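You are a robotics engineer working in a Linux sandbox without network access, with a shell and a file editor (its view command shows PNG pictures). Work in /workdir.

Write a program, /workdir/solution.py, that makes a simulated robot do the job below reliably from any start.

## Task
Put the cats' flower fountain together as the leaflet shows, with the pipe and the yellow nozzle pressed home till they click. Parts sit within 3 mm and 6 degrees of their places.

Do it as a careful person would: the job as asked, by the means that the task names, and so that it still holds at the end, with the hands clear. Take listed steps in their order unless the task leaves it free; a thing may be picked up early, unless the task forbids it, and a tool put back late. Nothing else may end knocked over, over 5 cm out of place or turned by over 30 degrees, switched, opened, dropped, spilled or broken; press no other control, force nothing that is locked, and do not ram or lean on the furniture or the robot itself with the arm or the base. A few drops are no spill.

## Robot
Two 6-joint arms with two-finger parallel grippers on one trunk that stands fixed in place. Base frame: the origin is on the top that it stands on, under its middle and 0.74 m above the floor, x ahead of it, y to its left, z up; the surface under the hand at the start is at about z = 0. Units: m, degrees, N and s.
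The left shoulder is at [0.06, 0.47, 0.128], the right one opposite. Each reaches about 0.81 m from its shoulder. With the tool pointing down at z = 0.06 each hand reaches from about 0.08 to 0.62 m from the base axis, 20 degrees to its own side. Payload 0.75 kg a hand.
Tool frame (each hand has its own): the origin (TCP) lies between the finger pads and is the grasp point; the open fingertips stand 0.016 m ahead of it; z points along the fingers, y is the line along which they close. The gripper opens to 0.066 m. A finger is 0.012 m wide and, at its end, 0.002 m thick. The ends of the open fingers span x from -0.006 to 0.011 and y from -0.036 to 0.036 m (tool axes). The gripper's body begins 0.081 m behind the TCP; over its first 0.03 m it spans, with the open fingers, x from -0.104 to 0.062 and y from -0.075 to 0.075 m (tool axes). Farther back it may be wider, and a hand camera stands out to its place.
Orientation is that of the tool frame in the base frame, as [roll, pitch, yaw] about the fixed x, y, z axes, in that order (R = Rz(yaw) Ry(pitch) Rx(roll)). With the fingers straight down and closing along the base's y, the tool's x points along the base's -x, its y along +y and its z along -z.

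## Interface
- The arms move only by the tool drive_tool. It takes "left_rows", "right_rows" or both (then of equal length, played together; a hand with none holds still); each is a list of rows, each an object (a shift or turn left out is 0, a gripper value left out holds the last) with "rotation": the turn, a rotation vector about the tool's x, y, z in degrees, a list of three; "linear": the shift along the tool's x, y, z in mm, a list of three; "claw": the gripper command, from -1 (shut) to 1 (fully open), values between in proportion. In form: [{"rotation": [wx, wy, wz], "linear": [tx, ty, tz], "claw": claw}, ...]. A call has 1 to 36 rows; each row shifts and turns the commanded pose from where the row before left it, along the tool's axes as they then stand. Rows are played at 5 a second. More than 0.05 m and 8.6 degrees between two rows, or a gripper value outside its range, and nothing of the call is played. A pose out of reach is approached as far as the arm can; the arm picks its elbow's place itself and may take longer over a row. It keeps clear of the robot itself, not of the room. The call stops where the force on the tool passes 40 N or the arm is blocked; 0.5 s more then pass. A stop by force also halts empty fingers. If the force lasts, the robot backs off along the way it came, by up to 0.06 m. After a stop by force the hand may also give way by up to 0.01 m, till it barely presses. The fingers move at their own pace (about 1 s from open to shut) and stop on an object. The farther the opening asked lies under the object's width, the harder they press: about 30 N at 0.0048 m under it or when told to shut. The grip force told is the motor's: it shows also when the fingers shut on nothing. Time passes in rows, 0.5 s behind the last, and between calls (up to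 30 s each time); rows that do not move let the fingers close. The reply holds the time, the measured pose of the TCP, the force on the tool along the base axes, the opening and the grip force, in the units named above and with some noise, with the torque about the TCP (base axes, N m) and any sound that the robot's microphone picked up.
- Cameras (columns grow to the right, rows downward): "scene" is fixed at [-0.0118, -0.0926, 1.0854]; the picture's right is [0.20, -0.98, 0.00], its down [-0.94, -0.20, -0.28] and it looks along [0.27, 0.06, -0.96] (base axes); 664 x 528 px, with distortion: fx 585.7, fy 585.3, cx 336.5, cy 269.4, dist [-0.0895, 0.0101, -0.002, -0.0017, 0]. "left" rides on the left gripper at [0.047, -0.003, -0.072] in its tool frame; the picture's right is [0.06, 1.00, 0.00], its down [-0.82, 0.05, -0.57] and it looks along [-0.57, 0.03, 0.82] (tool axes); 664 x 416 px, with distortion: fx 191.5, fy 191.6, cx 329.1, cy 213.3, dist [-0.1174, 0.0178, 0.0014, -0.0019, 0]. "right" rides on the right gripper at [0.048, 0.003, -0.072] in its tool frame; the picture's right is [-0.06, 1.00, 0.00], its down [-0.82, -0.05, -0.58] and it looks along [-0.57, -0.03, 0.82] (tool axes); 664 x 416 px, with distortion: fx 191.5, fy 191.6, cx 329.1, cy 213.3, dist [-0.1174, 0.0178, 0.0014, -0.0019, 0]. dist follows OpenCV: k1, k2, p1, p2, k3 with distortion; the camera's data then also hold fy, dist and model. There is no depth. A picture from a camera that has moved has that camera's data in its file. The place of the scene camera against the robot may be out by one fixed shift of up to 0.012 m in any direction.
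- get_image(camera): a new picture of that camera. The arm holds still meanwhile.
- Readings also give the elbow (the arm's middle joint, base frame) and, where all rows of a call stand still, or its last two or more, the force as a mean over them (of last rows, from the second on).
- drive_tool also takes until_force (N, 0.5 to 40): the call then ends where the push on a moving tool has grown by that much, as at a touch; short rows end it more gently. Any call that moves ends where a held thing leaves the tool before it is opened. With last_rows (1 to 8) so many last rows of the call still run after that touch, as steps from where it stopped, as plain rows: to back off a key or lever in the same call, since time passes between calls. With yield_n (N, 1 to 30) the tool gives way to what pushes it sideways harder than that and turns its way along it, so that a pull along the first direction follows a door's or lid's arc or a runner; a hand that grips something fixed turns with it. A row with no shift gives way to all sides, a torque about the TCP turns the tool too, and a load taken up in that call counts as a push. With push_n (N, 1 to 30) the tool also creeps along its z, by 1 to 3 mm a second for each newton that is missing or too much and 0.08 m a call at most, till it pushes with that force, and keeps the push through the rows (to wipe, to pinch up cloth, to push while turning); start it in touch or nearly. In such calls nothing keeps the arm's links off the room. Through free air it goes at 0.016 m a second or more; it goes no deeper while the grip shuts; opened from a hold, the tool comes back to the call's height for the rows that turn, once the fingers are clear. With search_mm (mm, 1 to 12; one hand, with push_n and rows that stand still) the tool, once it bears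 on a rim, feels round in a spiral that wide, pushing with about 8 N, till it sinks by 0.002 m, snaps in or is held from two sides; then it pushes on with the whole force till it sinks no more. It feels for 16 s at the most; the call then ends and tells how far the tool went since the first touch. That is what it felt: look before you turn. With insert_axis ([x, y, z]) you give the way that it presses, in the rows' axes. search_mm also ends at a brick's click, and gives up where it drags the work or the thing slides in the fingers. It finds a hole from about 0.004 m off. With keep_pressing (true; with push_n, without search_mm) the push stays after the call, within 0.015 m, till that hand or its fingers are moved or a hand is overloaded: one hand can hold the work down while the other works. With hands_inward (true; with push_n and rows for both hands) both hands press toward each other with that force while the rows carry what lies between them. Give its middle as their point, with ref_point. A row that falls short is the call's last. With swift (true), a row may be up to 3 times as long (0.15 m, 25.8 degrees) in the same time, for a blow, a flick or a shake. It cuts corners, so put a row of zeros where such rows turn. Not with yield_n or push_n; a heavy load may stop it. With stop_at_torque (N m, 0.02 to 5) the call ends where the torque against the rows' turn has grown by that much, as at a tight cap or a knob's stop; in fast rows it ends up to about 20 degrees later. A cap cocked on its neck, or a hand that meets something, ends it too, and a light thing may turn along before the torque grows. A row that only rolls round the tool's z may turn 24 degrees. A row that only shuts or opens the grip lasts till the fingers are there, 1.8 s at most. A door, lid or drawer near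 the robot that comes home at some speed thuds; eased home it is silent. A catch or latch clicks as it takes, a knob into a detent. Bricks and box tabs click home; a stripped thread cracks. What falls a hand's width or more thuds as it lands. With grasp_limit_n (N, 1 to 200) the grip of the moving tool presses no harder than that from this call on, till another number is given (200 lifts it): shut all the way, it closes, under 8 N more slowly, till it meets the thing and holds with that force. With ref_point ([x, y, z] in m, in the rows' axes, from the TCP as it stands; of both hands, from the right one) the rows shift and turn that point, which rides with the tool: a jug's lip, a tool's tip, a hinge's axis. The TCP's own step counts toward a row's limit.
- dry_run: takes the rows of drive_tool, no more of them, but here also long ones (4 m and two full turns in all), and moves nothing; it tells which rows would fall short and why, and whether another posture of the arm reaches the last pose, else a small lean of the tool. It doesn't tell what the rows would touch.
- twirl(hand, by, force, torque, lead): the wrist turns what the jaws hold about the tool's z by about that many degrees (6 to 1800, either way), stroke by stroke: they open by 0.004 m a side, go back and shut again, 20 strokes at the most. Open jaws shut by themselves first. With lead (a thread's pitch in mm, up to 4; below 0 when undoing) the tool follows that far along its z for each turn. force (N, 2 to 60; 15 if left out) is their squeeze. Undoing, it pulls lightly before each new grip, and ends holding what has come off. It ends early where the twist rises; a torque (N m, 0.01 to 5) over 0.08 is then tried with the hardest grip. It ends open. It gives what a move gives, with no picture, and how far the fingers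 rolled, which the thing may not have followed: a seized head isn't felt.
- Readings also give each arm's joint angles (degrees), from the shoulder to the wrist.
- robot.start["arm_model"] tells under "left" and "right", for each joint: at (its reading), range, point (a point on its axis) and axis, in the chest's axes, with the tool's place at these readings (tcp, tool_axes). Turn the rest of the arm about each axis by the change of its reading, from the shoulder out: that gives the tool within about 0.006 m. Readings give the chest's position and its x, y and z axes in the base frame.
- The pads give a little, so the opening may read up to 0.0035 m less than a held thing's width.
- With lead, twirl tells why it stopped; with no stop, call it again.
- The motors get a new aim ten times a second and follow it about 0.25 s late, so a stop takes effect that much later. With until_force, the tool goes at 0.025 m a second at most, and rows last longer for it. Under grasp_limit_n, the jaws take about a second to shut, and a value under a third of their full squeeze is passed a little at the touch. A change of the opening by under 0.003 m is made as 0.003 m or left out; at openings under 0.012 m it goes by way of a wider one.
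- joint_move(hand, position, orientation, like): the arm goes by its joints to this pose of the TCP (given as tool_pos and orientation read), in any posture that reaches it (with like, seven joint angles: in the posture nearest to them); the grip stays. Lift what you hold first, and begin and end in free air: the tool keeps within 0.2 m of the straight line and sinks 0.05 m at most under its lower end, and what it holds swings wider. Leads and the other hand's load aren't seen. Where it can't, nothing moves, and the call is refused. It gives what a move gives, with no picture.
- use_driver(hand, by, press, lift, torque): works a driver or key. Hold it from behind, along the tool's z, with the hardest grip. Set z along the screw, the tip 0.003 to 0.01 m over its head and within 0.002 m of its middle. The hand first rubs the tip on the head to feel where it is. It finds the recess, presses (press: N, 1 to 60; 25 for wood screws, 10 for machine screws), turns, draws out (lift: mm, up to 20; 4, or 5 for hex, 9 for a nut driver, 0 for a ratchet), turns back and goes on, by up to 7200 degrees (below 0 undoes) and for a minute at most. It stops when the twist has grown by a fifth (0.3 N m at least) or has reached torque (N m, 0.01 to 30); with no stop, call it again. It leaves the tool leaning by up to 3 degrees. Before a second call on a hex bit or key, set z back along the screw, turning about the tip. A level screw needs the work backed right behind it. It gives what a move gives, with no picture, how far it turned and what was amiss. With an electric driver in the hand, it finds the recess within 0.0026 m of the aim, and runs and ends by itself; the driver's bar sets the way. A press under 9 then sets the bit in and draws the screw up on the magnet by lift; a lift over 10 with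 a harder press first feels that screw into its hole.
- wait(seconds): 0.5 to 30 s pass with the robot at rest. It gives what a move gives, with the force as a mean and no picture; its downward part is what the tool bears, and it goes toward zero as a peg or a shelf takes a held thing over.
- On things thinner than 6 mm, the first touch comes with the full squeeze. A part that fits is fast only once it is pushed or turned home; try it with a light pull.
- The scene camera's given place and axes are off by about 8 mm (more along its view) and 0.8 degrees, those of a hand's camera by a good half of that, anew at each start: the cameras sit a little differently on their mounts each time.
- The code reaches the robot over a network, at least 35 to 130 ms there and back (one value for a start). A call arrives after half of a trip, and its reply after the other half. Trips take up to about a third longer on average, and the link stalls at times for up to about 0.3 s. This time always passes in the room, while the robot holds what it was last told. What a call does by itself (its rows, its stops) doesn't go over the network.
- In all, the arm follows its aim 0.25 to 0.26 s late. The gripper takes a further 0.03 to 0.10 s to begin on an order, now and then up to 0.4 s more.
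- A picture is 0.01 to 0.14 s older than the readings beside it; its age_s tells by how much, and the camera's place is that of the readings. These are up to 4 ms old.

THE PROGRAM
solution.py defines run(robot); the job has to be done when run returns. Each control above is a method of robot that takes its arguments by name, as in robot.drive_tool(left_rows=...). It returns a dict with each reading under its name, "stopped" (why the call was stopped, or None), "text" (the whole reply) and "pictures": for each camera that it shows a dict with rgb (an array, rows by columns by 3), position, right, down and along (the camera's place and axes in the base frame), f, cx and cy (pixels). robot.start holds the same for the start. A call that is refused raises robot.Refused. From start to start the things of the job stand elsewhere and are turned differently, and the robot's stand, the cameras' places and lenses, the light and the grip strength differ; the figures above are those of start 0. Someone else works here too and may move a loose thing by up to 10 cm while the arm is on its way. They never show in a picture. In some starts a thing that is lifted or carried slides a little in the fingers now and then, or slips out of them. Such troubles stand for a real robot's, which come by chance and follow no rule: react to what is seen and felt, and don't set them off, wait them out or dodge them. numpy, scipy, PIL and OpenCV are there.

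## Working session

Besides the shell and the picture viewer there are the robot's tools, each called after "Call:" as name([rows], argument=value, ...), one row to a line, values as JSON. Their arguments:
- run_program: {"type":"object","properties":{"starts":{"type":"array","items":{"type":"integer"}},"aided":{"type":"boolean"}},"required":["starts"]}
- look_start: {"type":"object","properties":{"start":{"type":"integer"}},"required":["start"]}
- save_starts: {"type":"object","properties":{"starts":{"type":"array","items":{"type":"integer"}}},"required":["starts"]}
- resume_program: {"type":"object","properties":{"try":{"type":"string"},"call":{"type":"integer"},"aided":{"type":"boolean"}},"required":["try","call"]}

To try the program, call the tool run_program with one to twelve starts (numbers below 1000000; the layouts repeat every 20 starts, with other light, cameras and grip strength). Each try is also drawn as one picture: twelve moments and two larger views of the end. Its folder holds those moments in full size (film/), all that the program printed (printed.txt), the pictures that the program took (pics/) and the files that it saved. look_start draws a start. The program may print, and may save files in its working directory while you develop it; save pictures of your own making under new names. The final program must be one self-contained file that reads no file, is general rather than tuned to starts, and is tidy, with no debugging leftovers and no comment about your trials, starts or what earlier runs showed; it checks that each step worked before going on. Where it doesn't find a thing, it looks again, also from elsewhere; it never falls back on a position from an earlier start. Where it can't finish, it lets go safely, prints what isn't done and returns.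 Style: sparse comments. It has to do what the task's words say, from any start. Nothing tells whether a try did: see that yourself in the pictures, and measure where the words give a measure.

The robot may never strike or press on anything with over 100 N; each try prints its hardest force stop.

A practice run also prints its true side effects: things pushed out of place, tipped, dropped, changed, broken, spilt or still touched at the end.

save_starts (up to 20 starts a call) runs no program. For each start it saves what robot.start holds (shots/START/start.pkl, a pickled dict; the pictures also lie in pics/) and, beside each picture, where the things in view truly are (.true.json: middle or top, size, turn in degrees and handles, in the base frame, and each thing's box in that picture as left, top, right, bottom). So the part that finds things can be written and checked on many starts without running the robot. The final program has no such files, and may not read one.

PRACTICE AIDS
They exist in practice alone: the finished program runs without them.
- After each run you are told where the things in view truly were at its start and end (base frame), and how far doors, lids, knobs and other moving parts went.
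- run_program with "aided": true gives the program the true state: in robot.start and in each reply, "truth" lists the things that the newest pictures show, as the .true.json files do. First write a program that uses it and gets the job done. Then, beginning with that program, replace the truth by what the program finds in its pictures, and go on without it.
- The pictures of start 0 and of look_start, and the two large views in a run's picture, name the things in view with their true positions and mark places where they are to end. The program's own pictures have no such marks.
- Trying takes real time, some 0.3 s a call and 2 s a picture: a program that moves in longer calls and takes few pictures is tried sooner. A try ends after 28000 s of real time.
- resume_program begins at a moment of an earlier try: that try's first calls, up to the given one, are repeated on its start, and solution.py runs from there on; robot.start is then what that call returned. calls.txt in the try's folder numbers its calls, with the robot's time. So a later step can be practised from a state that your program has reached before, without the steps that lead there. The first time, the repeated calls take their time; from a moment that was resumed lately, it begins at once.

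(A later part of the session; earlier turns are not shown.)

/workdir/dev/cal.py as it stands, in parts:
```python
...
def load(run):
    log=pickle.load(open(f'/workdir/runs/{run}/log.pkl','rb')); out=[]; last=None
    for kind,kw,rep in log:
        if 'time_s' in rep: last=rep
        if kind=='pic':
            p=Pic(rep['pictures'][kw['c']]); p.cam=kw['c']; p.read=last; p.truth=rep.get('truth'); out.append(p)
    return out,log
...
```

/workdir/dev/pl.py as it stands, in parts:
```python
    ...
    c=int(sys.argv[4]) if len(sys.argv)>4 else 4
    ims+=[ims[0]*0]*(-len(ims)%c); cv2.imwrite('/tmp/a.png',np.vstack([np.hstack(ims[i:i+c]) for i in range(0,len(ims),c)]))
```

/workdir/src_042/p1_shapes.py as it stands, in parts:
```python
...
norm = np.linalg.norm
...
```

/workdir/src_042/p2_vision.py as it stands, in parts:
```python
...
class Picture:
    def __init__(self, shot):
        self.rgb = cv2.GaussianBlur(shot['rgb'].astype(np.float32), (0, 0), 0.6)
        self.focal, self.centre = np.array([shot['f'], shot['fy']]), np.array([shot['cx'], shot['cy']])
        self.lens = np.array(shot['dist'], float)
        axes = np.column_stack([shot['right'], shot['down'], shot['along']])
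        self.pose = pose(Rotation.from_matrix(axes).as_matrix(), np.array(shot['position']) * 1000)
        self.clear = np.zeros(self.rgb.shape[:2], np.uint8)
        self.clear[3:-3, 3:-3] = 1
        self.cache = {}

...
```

Call:
run_program(starts=[310,311,312,313,314,315,316,317,318,319])

```text
start 310: the program ran to its end; ended at 703 s after 449 calls; force stops 0; side effects: none; picture: runs/044_start310/film.png
truly, at the start (base frame, m): fountain basin middle [0.304, -0.022, 0.043], turned 84.0 degrees; fountain pump middle [0.27, 0.357, 0.026], turned -90.0 degrees; intake sponge middle [0.27, 0.29, 0.02], turned -90.0 degrees; filter holder middle [0.402, -0.316, 0.019], turned -86.0 degrees; carbon filter middle [0.265, -0.257, 0.017], turned 4.0 degrees; carbon filter middle [0.274, -0.392, 0.017], turned 4.0 degrees; fountain cover middle [0.403, 0.293, 0.019], turned -90.0 degrees; fountain flower middle [0.275, 0.163, 0.014], turned -90.0 degrees; riser pipe middle [0.27, 0.23, 0.054], turned -90.0 degrees; yellow nozzle middle [0.375, 0.153, 0.014], turned -90.0 degrees; flower fountain tray middle [0.355, 0.265, 0.013], turned -90.0 degrees; flower fountain leaflet middle [0.625, -0.04, 0.133], turned -90.0 degrees; flower fountain tray middle [0.357, -0.319, 0.008], turned -86.0 degrees; green shorts middle [0.365, 0.562, 0.036], its own corners (two of the hem, then the upper outer ends) [[0.404, 0.61, 0.005], [0.294, 0.59, 0.005], [0.277, 0.613, 0.03], [0.407, 0.653, 0.009]], the middle of its top edge [0.279, 0.57, 0.049], 19% lying open; clothes basket middle [0.355, 0.56, 0.043], turned -90.0 degrees
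truly, at the end (base frame, m): fountain basin middle [0.304, -0.022, 0.043], turned 84.0 degrees; filter holder middle [0.305, -0.023, 0.068], turned -96.0 degrees; carbon filter middle [0.311, 0.033, 0.07], turned -96.0 degrees; carbon filter middle [0.299, -0.079, 0.07], turned 84.0 degrees; fountain cover middle [0.305, -0.023, 0.093], turned -96.0 degrees; fountain flower middle [0.304, -0.022, 0.116], turned -96.0 degrees; yellow nozzle middle [0.304, -0.023, 0.135], turned -95.0 degrees; green shorts middle [0.365, 0.562, 0.036], its own corners (two of the hem, then the upper outer ends) [[0.404, 0.61, 0.005], [0.294, 0.59, 0.005], [0.277, 0.613, 0.03], [0.407, 0.653, 0.009]], the middle of its top edge [0.279, 0.57, 0.049], 19% lying open; clothes basket middle [0.355, 0.56, 0.043], turned -90.0 degrees; flower fountain tray middle [0.357, -0.319, 0.008], turned -86.0 degrees; flower fountain tray middle [0.355, 0.265, 0.013], turned -90.0 degrees
Trouble with the filter: the filter is not where it was.
The fountain is put together.

start 311: the program ran to its end; ended at 815 s after 489 calls; force stops 0; side effects: none; picture: runs/044_start311/film.png
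truly, at the start (base frame, m): fountain basin middle [0.378, -0.119, 0.043], turned 95.0 degrees; fountain pump middle [0.247, 0.298, 0.026], turned -85.0 degrees; intake sponge middle [0.253, 0.231, 0.02], turned -85.0 degrees; filter holder middle [0.397, -0.393, 0.019], turned -90.0 degrees; carbon filter middle [0.264, -0.325, 0.017], turned 0.0 degrees; carbon filter middle [0.264, -0.461, 0.017], turned 0.0 degrees; fountain cover middle [0.385, 0.247, 0.019], turned -85.0 degrees; fountain flower middle [0.27, 0.105, 0.014], turned -85.0 degrees; riser pipe middle [0.259, 0.172, 0.054], turned -85.0 degrees; yellow nozzle middle [0.371, 0.105, 0.014], turned -85.0 degrees; flower fountain tray middle [0.34, 0.215, 0.013], turned -85.0 degrees; flower fountain leaflet middle [0.614, -0.14, 0.133], turned -90.0 degrees; flower fountain tray middle [0.352, -0.393, 0.008], turned -90.0 degrees; green shorts middle [0.365, 0.512, 0.036], its own corners (two of the hem, then the upper outer ends) [[0.404, 0.56, 0.005], [0.294, 0.54, 0.005], [0.277, 0.563, 0.03], [0.407, 0.603, 0.009]], the middle of its top edge [0.279, 0.52, 0.049], 19% lying open; clothes basket middle [0.355, 0.51, 0.043], turned -90.0 degrees
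truly, at the end (base frame, m): fountain basin middle [0.378, -0.119, 0.043], turned 95.0 degrees; filter holder middle [0.378, -0.119, 0.068], turned -85.0 degrees; carbon filter middle [0.373, -0.063, 0.07], turned 95.0 degrees; fountain cover middle [0.378, -0.119, 0.093], turned -85.0 degrees; fountain flower middle [0.378, -0.119, 0.116], turned -144.0 degrees; yellow nozzle middle [0.378, -0.119, 0.135], turned -28.0 degrees; green shorts middle [0.365, 0.512, 0.036], its own corners (two of the hem, then the upper outer ends) [[0.404, 0.56, 0.005], [0.294, 0.54, 0.005], [0.277, 0.563, 0.03], [0.407, 0.603, 0.009]], the middle of its top edge [0.279, 0.52, 0.049], 19% lying open; clothes basket middle [0.355, 0.51, 0.043], turned -90.0 degrees; flower fountain tray middle [0.352, -0.393, 0.008], turned -90.0 degrees; flower fountain tray middle [0.34, 0.215, 0.013], turned -85.0 degrees
The fountain is put together.

start 312: the program ran to its end; ended at 678 s after 452 calls; force stops 0; side effects: none; picture: runs/044_start312/film.png
truly, at the start (base frame, m): fountain basin middle [0.284, -0.047, 0.043], turned -112.0 degrees; fountain pump middle [0.271, 0.337, 0.026], turned -89.0 degrees; intake sponge middle [0.272, 0.27, 0.02], turned -89.0 degrees; filter holder middle [0.395, -0.357, 0.019], turned -91.0 degrees; carbon filter middle [0.263, -0.287, 0.017], turned -1.0 degrees; carbon filter middle [0.261, -0.423, 0.017], turned -1.0 degrees; fountain cover middle [0.405, 0.276, 0.019], turned -89.0 degrees; fountain flower middle [0.28, 0.143, 0.014], turned -89.0 degrees; riser pipe middle [0.273, 0.21, 0.054], turned -89.0 degrees; yellow nozzle middle [0.38, 0.135, 0.014], turned -89.0 degrees; flower fountain tray middle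 [0.358, 0.247, 0.013], turned -89.0 degrees; flower fountain leaflet middle [0.625, -0.017, 0.133], turned -90.0 degrees; flower fountain tray middle [0.35, -0.356, 0.008], turned -91.0 degrees; green shorts middle [0.365, 0.562, 0.036], its own corners (two of the hem, then the upper outer ends) [[0.404, 0.61, 0.005], [0.294, 0.59, 0.005], [0.277, 0.613, 0.03], [0.407, 0.653, 0.009]], the middle of its top edge [0.279, 0.57, 0.049], 19% lying open; clothes basket middle [0.355, 0.56, 0.043], turned -90.0 degrees
truly, at the end (base frame, m): fountain basin middle [0.284, -0.047, 0.043], turned -112.0 degrees; filter holder middle [0.284, -0.046, 0.068], turned -112.0 degrees; carbon filter middle [0.305, 0.005, 0.07], turned 68.0 degrees; carbon filter middle [0.264, -0.098, 0.07], turned 68.0 degrees; fountain cover middle [0.284, -0.046, 0.093], turned -112.0 degrees; fountain flower middle [0.284, -0.047, 0.116], turned -51.0 degrees; yellow nozzle middle [0.284, -0.047, 0.135], turned -105.0 degrees; green shorts middle [0.365, 0.562, 0.036], its own corners (two of the hem, then the upper outer ends) [[0.404, 0.61, 0.005], [0.294, 0.59, 0.005], [0.277, 0.613, 0.03], [0.407, 0.653, 0.009]], the middle of its top edge [0.279, 0.57, 0.049], 19% lying open; clothes basket middle [0.355, 0.56, 0.043], turned -90.0 degrees; flower fountain tray middle [0.35, -0.356, 0.008], turned -91.0 degrees; flower fountain tray middle [0.358, 0.247, 0.013], turned -89.0 degrees
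The fountain is put together.

start 313: the program ran to its end; ended at 858 s after 516 calls; force stops 0; side effects: none; picture: runs/044_start313/film.png
truly, at the start (base frame, m): fountain basin middle [0.346, -0.062, 0.043], turned 172.0 degrees; fountain pump middle [0.265, 0.303, 0.026], turned -92.0 degrees; intake sponge middle [0.263, 0.237, 0.02], turned -92.0 degrees; filter holder middle [0.395, -0.39, 0.019], turned -94.0 degrees; carbon filter middle [0.267, -0.313, 0.017], turned -4.0 degrees; carbon filter middle [0.258, -0.448, 0.017], turned -4.0 degrees; fountain cover middle [0.396, 0.234, 0.019], turned -92.0 degrees; fountain flower middle [0.262, 0.109, 0.014], turned -92.0 degrees; riser pipe middle [0.26, 0.177, 0.054], turned -92.0 degrees; yellow nozzle middle [0.362, 0.095, 0.014], turned -92.0 degrees; flower fountain tray middle [0.346, 0.208, 0.013], turned -92.0 degrees; flower fountain leaflet middle [0.628, -0.084, 0.133], turned -90.0 degrees; green shorts middle [0.365, 0.512, 0.036], its own corners (two of the hem, then the upper outer ends) [[0.404, 0.56, 0.005], [0.294, 0.54, 0.005], [0.277, 0.563, 0.03], [0.407, 0.603, 0.009]], the middle of its top edge [0.279, 0.52, 0.049], 19% lying open; clothes basket middle [0.355, 0.51, 0.043], turned -90.0 degrees; flower fountain tray middle [0.35, -0.387, 0.008], turned -94.0 degrees
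truly, at the end (base frame, m): fountain basin middle [0.346, -0.062, 0.043], turned 172.0 degrees; filter holder middle [0.346, -0.062, 0.068], turned -8.0 degrees; carbon filter middle [0.291, -0.054, 0.07], turned -7.0 degrees; fountain cover middle [0.346, -0.062, 0.093], turned -8.0 degrees; fountain flower middle [0.346, -0.063, 0.116], turned -8.0 degrees; yellow nozzle middle [0.346, -0.063, 0.135], turned -15.0 degrees; green shorts middle [0.365, 0.512, 0.036], its own corners (two of the hem, then the upper outer ends) [[0.404, 0.56, 0.005], [0.294, 0.54, 0.005], [0.277, 0.563, 0.03], [0.407, 0.603, 0.009]], the middle of its top edge [0.279, 0.52, 0.049], 19% lying open; clothes basket middle [0.355, 0.51, 0.043], turned -90.0 degrees; flower fountain tray middle [0.35, -0.387, 0.008], turned -94.0 degrees; flower fountain tray middle [0.346, 0.208, 0.013], turned -92.0 degrees
Trouble with the sponge: the sponge is not where it was.
The fountain is put together.

start 314: the program ran to its end; ended at 906 s after 526 calls; force stops 0; side effects: none; picture: runs/044_start314/film.png
truly, at the start (base frame, m): fountain basin middle [0.4, -0.072, 0.043], turned -179.0 degrees; fountain pump middle [0.247, 0.338, 0.026], turned -87.0 degrees; intake sponge middle [0.251, 0.271, 0.02], turned -87.0 degrees; filter holder middle [0.396, -0.354, 0.019], turned -97.0 degrees; carbon filter middle [0.272, -0.27, 0.017], turned -7.0 degrees; carbon filter middle [0.255, -0.405, 0.017], turned -7.0 degrees; fountain cover middle [0.383, 0.281, 0.019], turned -87.0 degrees; fountain flower middle [0.262, 0.144, 0.014], turned -87.0 degrees; riser pipe middle [0.254, 0.211, 0.054], turned -87.0 degrees; yellow nozzle middle [0.363, 0.139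, 0.014], turned -87.0 degrees; flower fountain tray middle [0.337, 0.25, 0.013], turned -87.0 degrees; flower fountain leaflet middle [0.625, -0.04, 0.133], turned -90.0 degrees; flower fountain tray middle [0.351, -0.348, 0.008], turned -97.0 degrees; green shorts middle [0.365, 0.562, 0.036], its own corners (two of the hem, then the upper outer ends) [[0.404, 0.61, 0.005], [0.294, 0.59, 0.005], [0.277, 0.613, 0.03], [0.407, 0.653, 0.009]], the middle of its top edge [0.279, 0.57, 0.049], 19% lying open; clothes basket middle [0.355, 0.56, 0.043], turned -90.0 degrees
truly, at the end (base frame, m): fountain basin middle [0.4, -0.072, 0.043], turned -179.0 degrees; filter holder middle [0.4, -0.072, 0.068], turned 1.0 degrees; carbon filter middle [0.344, -0.073, 0.07], turned 1.0 degrees; fountain cover middle [0.4, -0.072, 0.093], turned -179.0 degrees; fountain flower middle [0.4, -0.072, 0.116], turned -178.0 degrees; yellow nozzle middle [0.4, -0.072, 0.135], turned -21.0 degrees; green shorts middle [0.365, 0.562, 0.036], its own corners (two of the hem, then the upper outer ends) [[0.404, 0.61, 0.005], [0.294, 0.59, 0.005], [0.277, 0.613, 0.03], [0.407, 0.653, 0.009]], the middle of its top edge [0.279, 0.57, 0.049], 19% lying open; clothes basket middle [0.355, 0.56, 0.043], turned -90.0 degrees; flower fountain tray middle [0.351, -0.348, 0.008], turned -97.0 degrees; flower fountain tray middle [0.337, 0.25, 0.013], turned -87.0 degrees
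Trouble with the pump: the pump has slipped in the fingers.
The fountain is put together.

start 315: the program ran to its end; ended at 834 s after 504 calls; force stops 0; side effects: none; picture: runs/044_start315/film.png
truly, at the start (base frame, m): fountain basin middle [0.37, -0.1, 0.043], turned 3.0 degrees; fountain pump middle [0.262, 0.274, 0.026], turned -90.0 degrees; intake sponge middle [0.262, 0.207, 0.02], turned -90.0 degrees; filter holder middle [0.394, -0.381, 0.019], turned -91.0 degrees; carbon filter middle [0.263, -0.31, 0.017], turned -1.0 degrees; carbon filter middle [0.26, -0.446, 0.017], turned -1.0 degrees; fountain cover middle [0.395, 0.21, 0.019], turned -90.0 degrees; fountain flower middle [0.267, 0.08, 0.014], turned -90.0 degrees; riser pipe middle [0.262, 0.147, 0.054], turned -90.0 degrees; yellow nozzle middle [0.367, 0.07, 0.014], turned -90.0 degrees; flower fountain tray middle [0.347, 0.182, 0.013], turned -90.0 degrees; flower fountain leaflet middle [0.619, -0.168, 0.133], turned -91.0 degrees; flower fountain tray middle [0.349, -0.38, 0.008], turned -91.0 degrees; green shorts middle [0.365, 0.462, 0.036], its own corners (two of the hem, then the upper outer ends) [[0.404, 0.51, 0.005], [0.294, 0.49, 0.005], [0.277, 0.513, 0.03], [0.407, 0.553, 0.009]], the middle of its top edge [0.279, 0.47, 0.049], 19% lying open; clothes basket middle [0.355, 0.46, 0.043], turned -90.0 degrees
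truly, at the end (base frame, m): fountain basin middle [0.37, -0.1, 0.043], turned 3.0 degrees; filter holder middle [0.37, -0.1, 0.068], turned 3.0 degrees; carbon filter middle [0.314, -0.102, 0.07], turned 3.0 degrees; fountain cover middle [0.37, -0.1, 0.093], turned -177.0 degrees; fountain flower middle [0.37, -0.1, 0.116], turned -118.0 degrees; yellow nozzle middle [0.37, -0.1, 0.135], turned -17.0 degrees; green shorts middle [0.365, 0.462, 0.036], its own corners (two of the hem, then the upper outer ends) [[0.404, 0.51, 0.005], [0.294, 0.49, 0.005], [0.277, 0.513, 0.03], [0.407, 0.553, 0.009]], the middle of its top edge [0.279, 0.47, 0.049], 19% lying open; clothes basket middle [0.355, 0.46, 0.043], turned -90.0 degrees; flower fountain tray middle [0.349, -0.38, 0.008], turned -91.0 degrees; flower fountain tray middle [0.347, 0.182, 0.013], turned -90.0 degrees
The fountain is put together.

start 316: the program ran to its end; ended at 976 s after 574 calls; force stops 0; side effects: none; picture: runs/044_start316/film.png
truly, at the start (base frame, m): fountain basin middle [0.339, -0.035, 0.043], turned -170.0 degrees; fountain pump middle [0.268, 0.366, 0.026], turned -88.0 degrees; intake sponge middle [0.27, 0.299, 0.02], turned -88.0 degrees; filter holder middle [0.402, -0.3, 0.019], turned -91.0 degrees; carbon filter middle [0.27, -0.23, 0.017], turned -1.0 degrees; carbon filter middle [0.268, -0.366, 0.017], turned -1.0 degrees; fountain cover middle [0.403, 0.308, 0.019], turned -88.0 degrees; fountain flower middle [0.28, 0.173, 0.014], turned -88.0 degrees; riser pipe middle [0.272, 0.24, 0.054], turned -88.0 degrees; yellow nozzle middle [0.38, 0.167, 0.014], turned -88.0 degrees; flower fountain tray middle [0.356, 0.278, 0.013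], turned -88.0 degrees; flower fountain leaflet middle [0.625, -0.04, 0.133], turned -90.0 degrees; green shorts middle [0.365, 0.562, 0.036], its own corners (two of the hem, then the upper outer ends) [[0.404, 0.61, 0.005], [0.294, 0.59, 0.005], [0.277, 0.613, 0.03], [0.407, 0.653, 0.009]], the middle of its top edge [0.279, 0.57, 0.049], 19% lying open; flower fountain tray middle [0.357, -0.299, 0.008], turned -91.0 degrees; clothes basket middle [0.355, 0.56, 0.043], turned -90.0 degrees
truly, at the end (base frame, m): fountain basin middle [0.339, -0.035, 0.043], turned -170.0 degrees; filter holder middle [0.34, -0.035, 0.068], turned 9.0 degrees; carbon filter middle [0.284, -0.044, 0.07], turned 9.0 degrees; fountain cover middle [0.34, -0.035, 0.093], turned -170.0 degrees; fountain flower middle [0.34, -0.035, 0.116], turned -48.0 degrees; yellow nozzle middle [0.34, -0.035, 0.135], turned -55.0 degrees; green shorts middle [0.365, 0.562, 0.036], its own corners (two of the hem, then the upper outer ends) [[0.404, 0.61, 0.005], [0.294, 0.59, 0.005], [0.277, 0.613, 0.03], [0.407, 0.653, 0.009]], the middle of its top edge [0.279, 0.57, 0.049], 19% lying open; clothes basket middle [0.355, 0.56, 0.043], turned -90.0 degrees; flower fountain tray middle [0.357, -0.299, 0.008], turned -91.0 degrees; flower fountain tray middle [0.356, 0.278, 0.013], turned -88.0 degrees
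Trouble with the pipe: the pipe is not where it was.
Trouble with the filter: the filter is not where it was.
The fountain is put together.

start 317: the program ran to its end; ended at 895 s after 519 calls; force stops 0; side effects: none; picture: runs/044_start317/film.png
truly, at the start (base frame, m): fountain basin middle [0.403, -0.041, 0.043], turned 172.0 degrees; fountain pump middle [0.27, 0.307, 0.026], turned -90.0 degrees; intake sponge middle [0.27, 0.24, 0.02], turned -90.0 degrees; filter holder middle [0.392, -0.326, 0.019], turned -87.0 degrees; carbon filter middle [0.255, -0.266, 0.017], turned 3.0 degrees; carbon filter middle [0.263, -0.401, 0.017], turned 3.0 degrees; fountain cover middle [0.403, 0.243, 0.019], turned -90.0 degrees; fountain flower middle [0.275, 0.113, 0.014], turned -90.0 degrees; riser pipe middle [0.27, 0.18, 0.054], turned -90.0 degrees; yellow nozzle middle [0.375, 0.103, 0.014], turned -90.0 degrees; flower fountain tray middle [0.355, 0.215, 0.013], turned -90.0 degrees; flower fountain leaflet middle [0.625, -0.09, 0.133], turned -90.0 degrees; green shorts middle [0.365, 0.512, 0.036], its own corners (two of the hem, then the upper outer ends) [[0.404, 0.56, 0.005], [0.294, 0.54, 0.005], [0.277, 0.563, 0.03], [0.407, 0.603, 0.009]], the middle of its top edge [0.279, 0.52, 0.049], 19% lying open; clothes basket middle [0.355, 0.51, 0.043], turned -90.0 degrees; flower fountain tray middle [0.347, -0.328, 0.008], turned -87.0 degrees
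truly, at the end (base frame, m): fountain basin middle [0.403, -0.045, 0.043], turned 171.0 degrees; filter holder middle [0.403, -0.045, 0.068], turned -9.0 degrees; carbon filter middle [0.347, -0.037, 0.07], turned 171.0 degrees; fountain cover middle [0.403, -0.044, 0.093], turned -9.0 degrees; fountain flower middle [0.403, -0.044, 0.116], turned -10.0 degrees; yellow nozzle middle [0.403, -0.045, 0.135], turned -43.0 degrees; green shorts middle [0.365, 0.512, 0.036], its own corners (two of the hem, then the upper outer ends) [[0.404, 0.56, 0.005], [0.294, 0.54, 0.005], [0.277, 0.563, 0.03], [0.407, 0.603, 0.009]], the middle of its top edge [0.279, 0.52, 0.049], 19% lying open; clothes basket middle [0.355, 0.51, 0.043], turned -90.0 degrees; flower fountain tray middle [0.347, -0.328, 0.008], turned -87.0 degrees; flower fountain tray middle [0.355, 0.215, 0.013], turned -90.0 degrees
Trouble with the pump: the pump is not where it was.
The fountain is put together.

start 318: the program ran to its end; ended at 797 s after 480 calls; force stops 0; side effects: none; picture: runs/044_start318/film.png
truly, at the start (base frame, m): fountain basin middle [0.367, -0.108, 0.043], turned -20.0 degrees; fountain pump middle [0.272, 0.282, 0.026], turned -92.0 degrees; intake sponge middle [0.269, 0.215, 0.02], turned -92.0 degrees; filter holder middle [0.391, -0.432, 0.019], turned -82.0 degrees; carbon filter middle [0.249, -0.383, 0.017], turned 8.0 degrees; carbon filter middle [0.268, -0.517, 0.017], turned 8.0 degrees; fountain cover middle [0.402, 0.213, 0.019], turned -92.0 degrees; fountain flower middle [0.268, 0.088, 0.014], turned -92.0 degrees; riser pipe middle [0.266, 0.155, 0.054], turned -92.0 degrees; yellow nozzle middle [0.368, 0.074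, 0.014], turned -92.0 degrees; flower fountain tray middle [0.353, 0.187, 0.013], turned -92.0 degrees; flower fountain leaflet middle [0.625, -0.09, 0.133], turned -90.0 degrees; flower fountain tray middle [0.346, -0.438, 0.008], turned -82.0 degrees; green shorts middle [0.365, 0.512, 0.036], its own corners (two of the hem, then the upper outer ends) [[0.404, 0.56, 0.005], [0.294, 0.54, 0.005], [0.277, 0.563, 0.03], [0.407, 0.603, 0.009]], the middle of its top edge [0.279, 0.52, 0.049], 19% lying open; clothes basket middle [0.355, 0.51, 0.043], turned -90.0 degrees
truly, at the end (base frame, m): fountain basin middle [0.367, -0.108, 0.043], turned -20.0 degrees; filter holder middle [0.366, -0.108, 0.068], turned -20.0 degrees; carbon filter middle [0.314, -0.089, 0.07], turned -20.0 degrees; fountain cover middle [0.367, -0.108, 0.093], turned 160.0 degrees; fountain flower middle [0.367, -0.108, 0.116], turned -140.0 degrees; yellow nozzle middle [0.367, -0.109, 0.135], turned -27.0 degrees; green shorts middle [0.365, 0.512, 0.036], its own corners (two of the hem, then the upper outer ends) [[0.404, 0.56, 0.005], [0.294, 0.54, 0.005], [0.277, 0.563, 0.03], [0.407, 0.603, 0.009]], the middle of its top edge [0.279, 0.52, 0.049], 19% lying open; clothes basket middle [0.355, 0.51, 0.043], turned -90.0 degrees; flower fountain tray middle [0.346, -0.438, 0.008], turned -82.0 degrees; flower fountain tray middle [0.353, 0.187, 0.013], turned -92.0 degrees
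Trouble with the holder: the holder is not where it was.
The fountain is put together.

start 319: the program ran to its end; ended at 676 s after 433 calls; force stops 0; side effects: none; picture: runs/044_start319/film.png
truly, at the start (base frame, m): fountain basin middle [0.3, -0.031, 0.043], turned 29.0 degrees; fountain pump middle [0.27, 0.357, 0.026], turned -90.0 degrees; intake sponge middle [0.27, 0.29, 0.02], turned -90.0 degrees; filter holder middle [0.4, -0.345, 0.019], turned -90.0 degrees; carbon filter middle [0.267, -0.277, 0.017], turned 0.0 degrees; carbon filter middle [0.267, -0.413, 0.017], turned 0.0 degrees; fountain cover middle [0.403, 0.293, 0.019], turned -90.0 degrees; fountain flower middle [0.275, 0.163, 0.014], turned -90.0 degrees; riser pipe middle [0.27, 0.23, 0.054], turned -90.0 degrees; yellow nozzle middle [0.375, 0.153, 0.014], turned -90.0 degrees; flower fountain leaflet middle [0.618, -0.072, 0.133], turned -91.0 degrees; flower fountain tray middle [0.355, 0.265, 0.013], turned -90.0 degrees; flower fountain tray middle [0.355, -0.345, 0.008], turned -90.0 degrees; green shorts middle [0.365, 0.562, 0.036], its own corners (two of the hem, then the upper outer ends) [[0.404, 0.61, 0.005], [0.294, 0.59, 0.005], [0.277, 0.613, 0.03], [0.407, 0.653, 0.009]], the middle of its top edge [0.279, 0.57, 0.049], 19% lying open; clothes basket middle [0.355, 0.56, 0.043], turned -90.0 degrees
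truly, at the end (base frame, m): fountain basin middle [0.3, -0.031, 0.043], turned 29.0 degrees; filter holder middle [0.3, -0.03, 0.068], turned 29.0 degrees; carbon filter middle [0.349, -0.003, 0.07], turned -151.0 degrees; carbon filter middle [0.251, -0.058, 0.07], turned 29.0 degrees; fountain cover middle [0.299, -0.03, 0.093], turned -151.0 degrees; fountain flower middle [0.299, -0.03, 0.116], turned -91.0 degrees; yellow nozzle middle [0.299, -0.031, 0.135], turned -105.0 degrees; green shorts middle [0.365, 0.562, 0.036], its own corners (two of the hem, then the upper outer ends) [[0.404, 0.61, 0.005], [0.294, 0.59, 0.005], [0.277, 0.613, 0.03], [0.407, 0.653, 0.009]], the middle of its top edge [0.279, 0.57, 0.049], 19% lying open; clothes basket middle [0.355, 0.56, 0.043], turned -90.0 degrees; flower fountain tray middle [0.355, -0.345, 0.008], turned -90.0 degrees; flower fountain tray middle [0.355, 0.265, 0.013], turned -90.0 degrees
The fountain is put together.
```

```bash
cd /workdir && head -5 runs/044_start310/calls.txt; cat runs/044_start310/printed.txt; ls runs/044_start310; ls runs/044_start310/pics | head -8; grep -n "drive_tool" runs/044_start310/calls.txt | sed -n 20,24p | cut -c1-300
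```

```text
1 0.1 s get_image
2 0.4 s get_image
3 3.2 s drive_tool
4 7.3 s drive_tool
5 7.3 s get_image
Trouble with the filter: the filter is not where it was.
The fountain is put together.
calls.txt
film
film.png
pics
printed.txt
solution.py
000_left.json
000_left.png
000_right.json
000_right.png
000_scene.json
000_scene.png
001_left.json
001_left.png
39:39 71.7 s drive_tool
40:40 79.6 s drive_tool
41:41 80.6 s drive_tool
43:43 84.8 s drive_tool
45:45 87.5 s drive_tool
```

View /workdir/runs/044_start314/film.png

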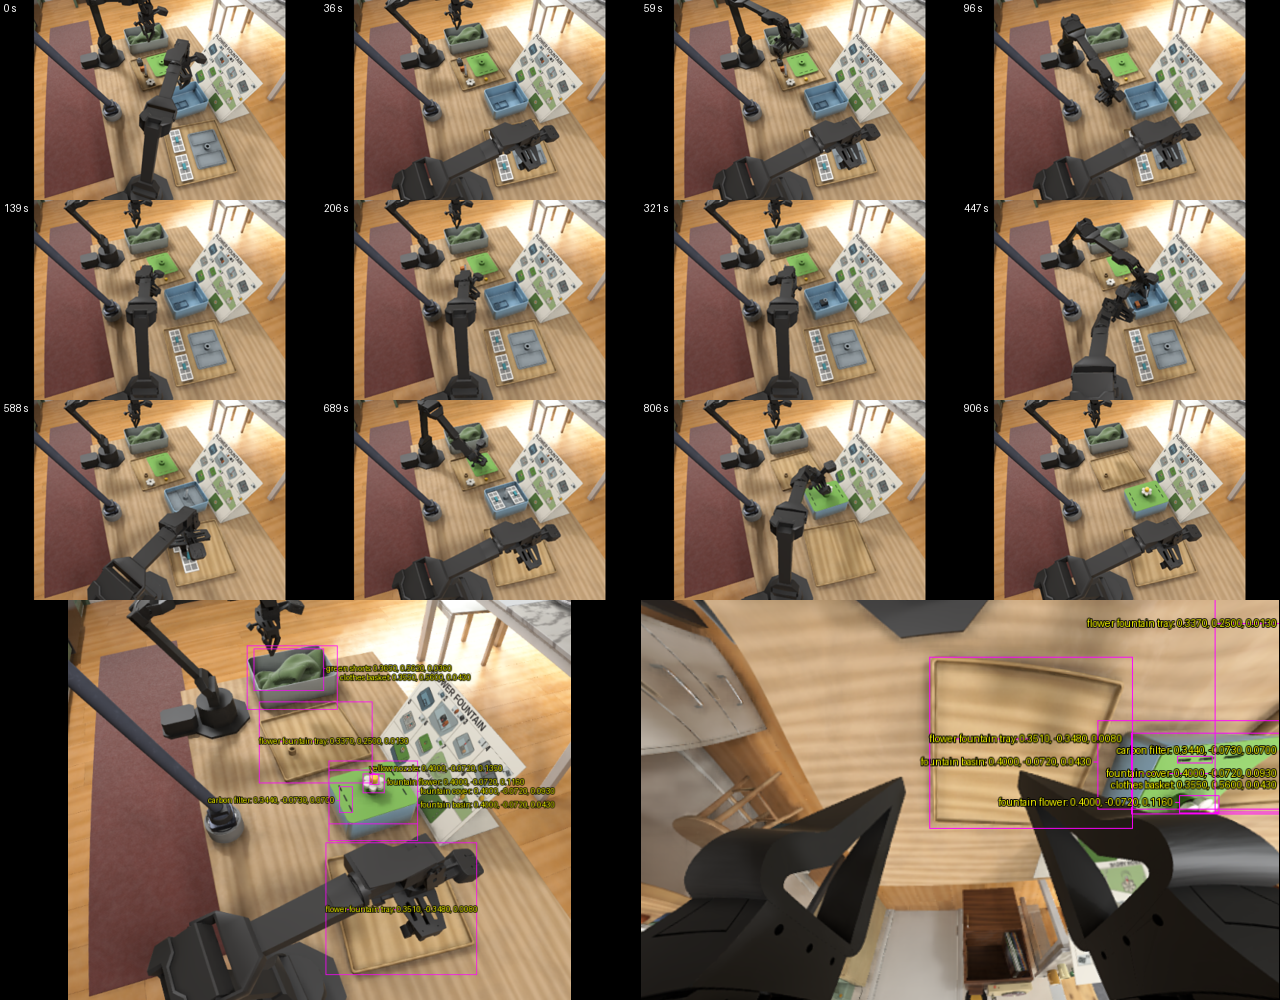

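```bash
cd /workdir && cat > dev/hid.py <<'P'
# hid.py RUN start:x,y ... : last clear hand pictures of pump+sponge+pipe, and of both filters
import glob,json,os,sys,cv2,numpy as np
out=[[],[]]
for spec in sys.argv[2:]:
    n,xy=spec.split(':'); B=np.array([*map(float,xy.split(',')),40])/1000
    pics=sorted(glob.glob(f'/workdir/runs/{sys.argv[1]}_start{n}/pics/*.png'),key=lambda p:int(os.path.basename(p).split('_')[0]))
    rec=[]
    for p in pics:
        if 'scene' in p: continue
        c=json.load(open(p[:-4]+'.json')); d=B-c['position']; z=d@c['along']
        if z<.08 or np.linalg.norm(d)>.36: continue
        u,v=c['cx']+c['f']*(d@c['right'])/z,c['cy']+c['f']*(d@c['down'])/z
        if abs(u-332)>70 or not 40<v<260: continue
        r=int(c['f']*.115/z); im=cv2.getRectSubPix(cv2.imread(p),(2*r,2*r),(u,v)); im=cv2.resize(im,(300,300),interpolation=cv2.INTER_CUBIC)
        h=cv2.cvtColor(im,cv2.COLOR_BGR2HSV)[70:230,70:230].astype(int)
        orange=((h[...,0]<14)&(h[...,1]>150)&(h[...,2]>70)).sum(); green=((h[...,0]>30)&(h[...,0]<70)&(h[...,1]>80)).sum()
        white=((h[...,1]<45)&(h[...,2]>170)).sum(); teal=((h[...,0]>78)&(h[...,0]<97)&(h[...,1]>70)).sum()
        cv2.putText(im,n+' '+os.path.basename(p)[:-4],(4,16),0,.5,(0,0,255),2); rec.append((im,orange,green,white,teal,-c['along'][2]))
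    g=next(i for i,r in enumerate(rec) if r[2]>3000 and any(q[4]>150 and q[3]>1500 for q in rec[:i]))
    b=[i for i in range(g) if rec[i][4]>100 and rec[i][3]>1000]
    a=[i for i in range(b[0]) if rec[i][1]>120]
    out[0].append(rec[a[-1]][0]); out[1].append(rec[b[-1]][0])
ims=out[0]+out[1]; ims+=[ims[0]*0]*(-len(ims)%5)
cv2.imwrite('/tmp/a.png',np.vstack([np.hstack(ims[i:i+5]) for i in range(0,len(ims),5)]))
P
python3 dev/hid.py 044 310:304,-22 311:378,-119 312:284,-47 313:346,-62 314:400,-72 315:370,-100 316:339,-35 317:403,-45 318:367,-108 319:300,-31
```

```text
(no output)
```

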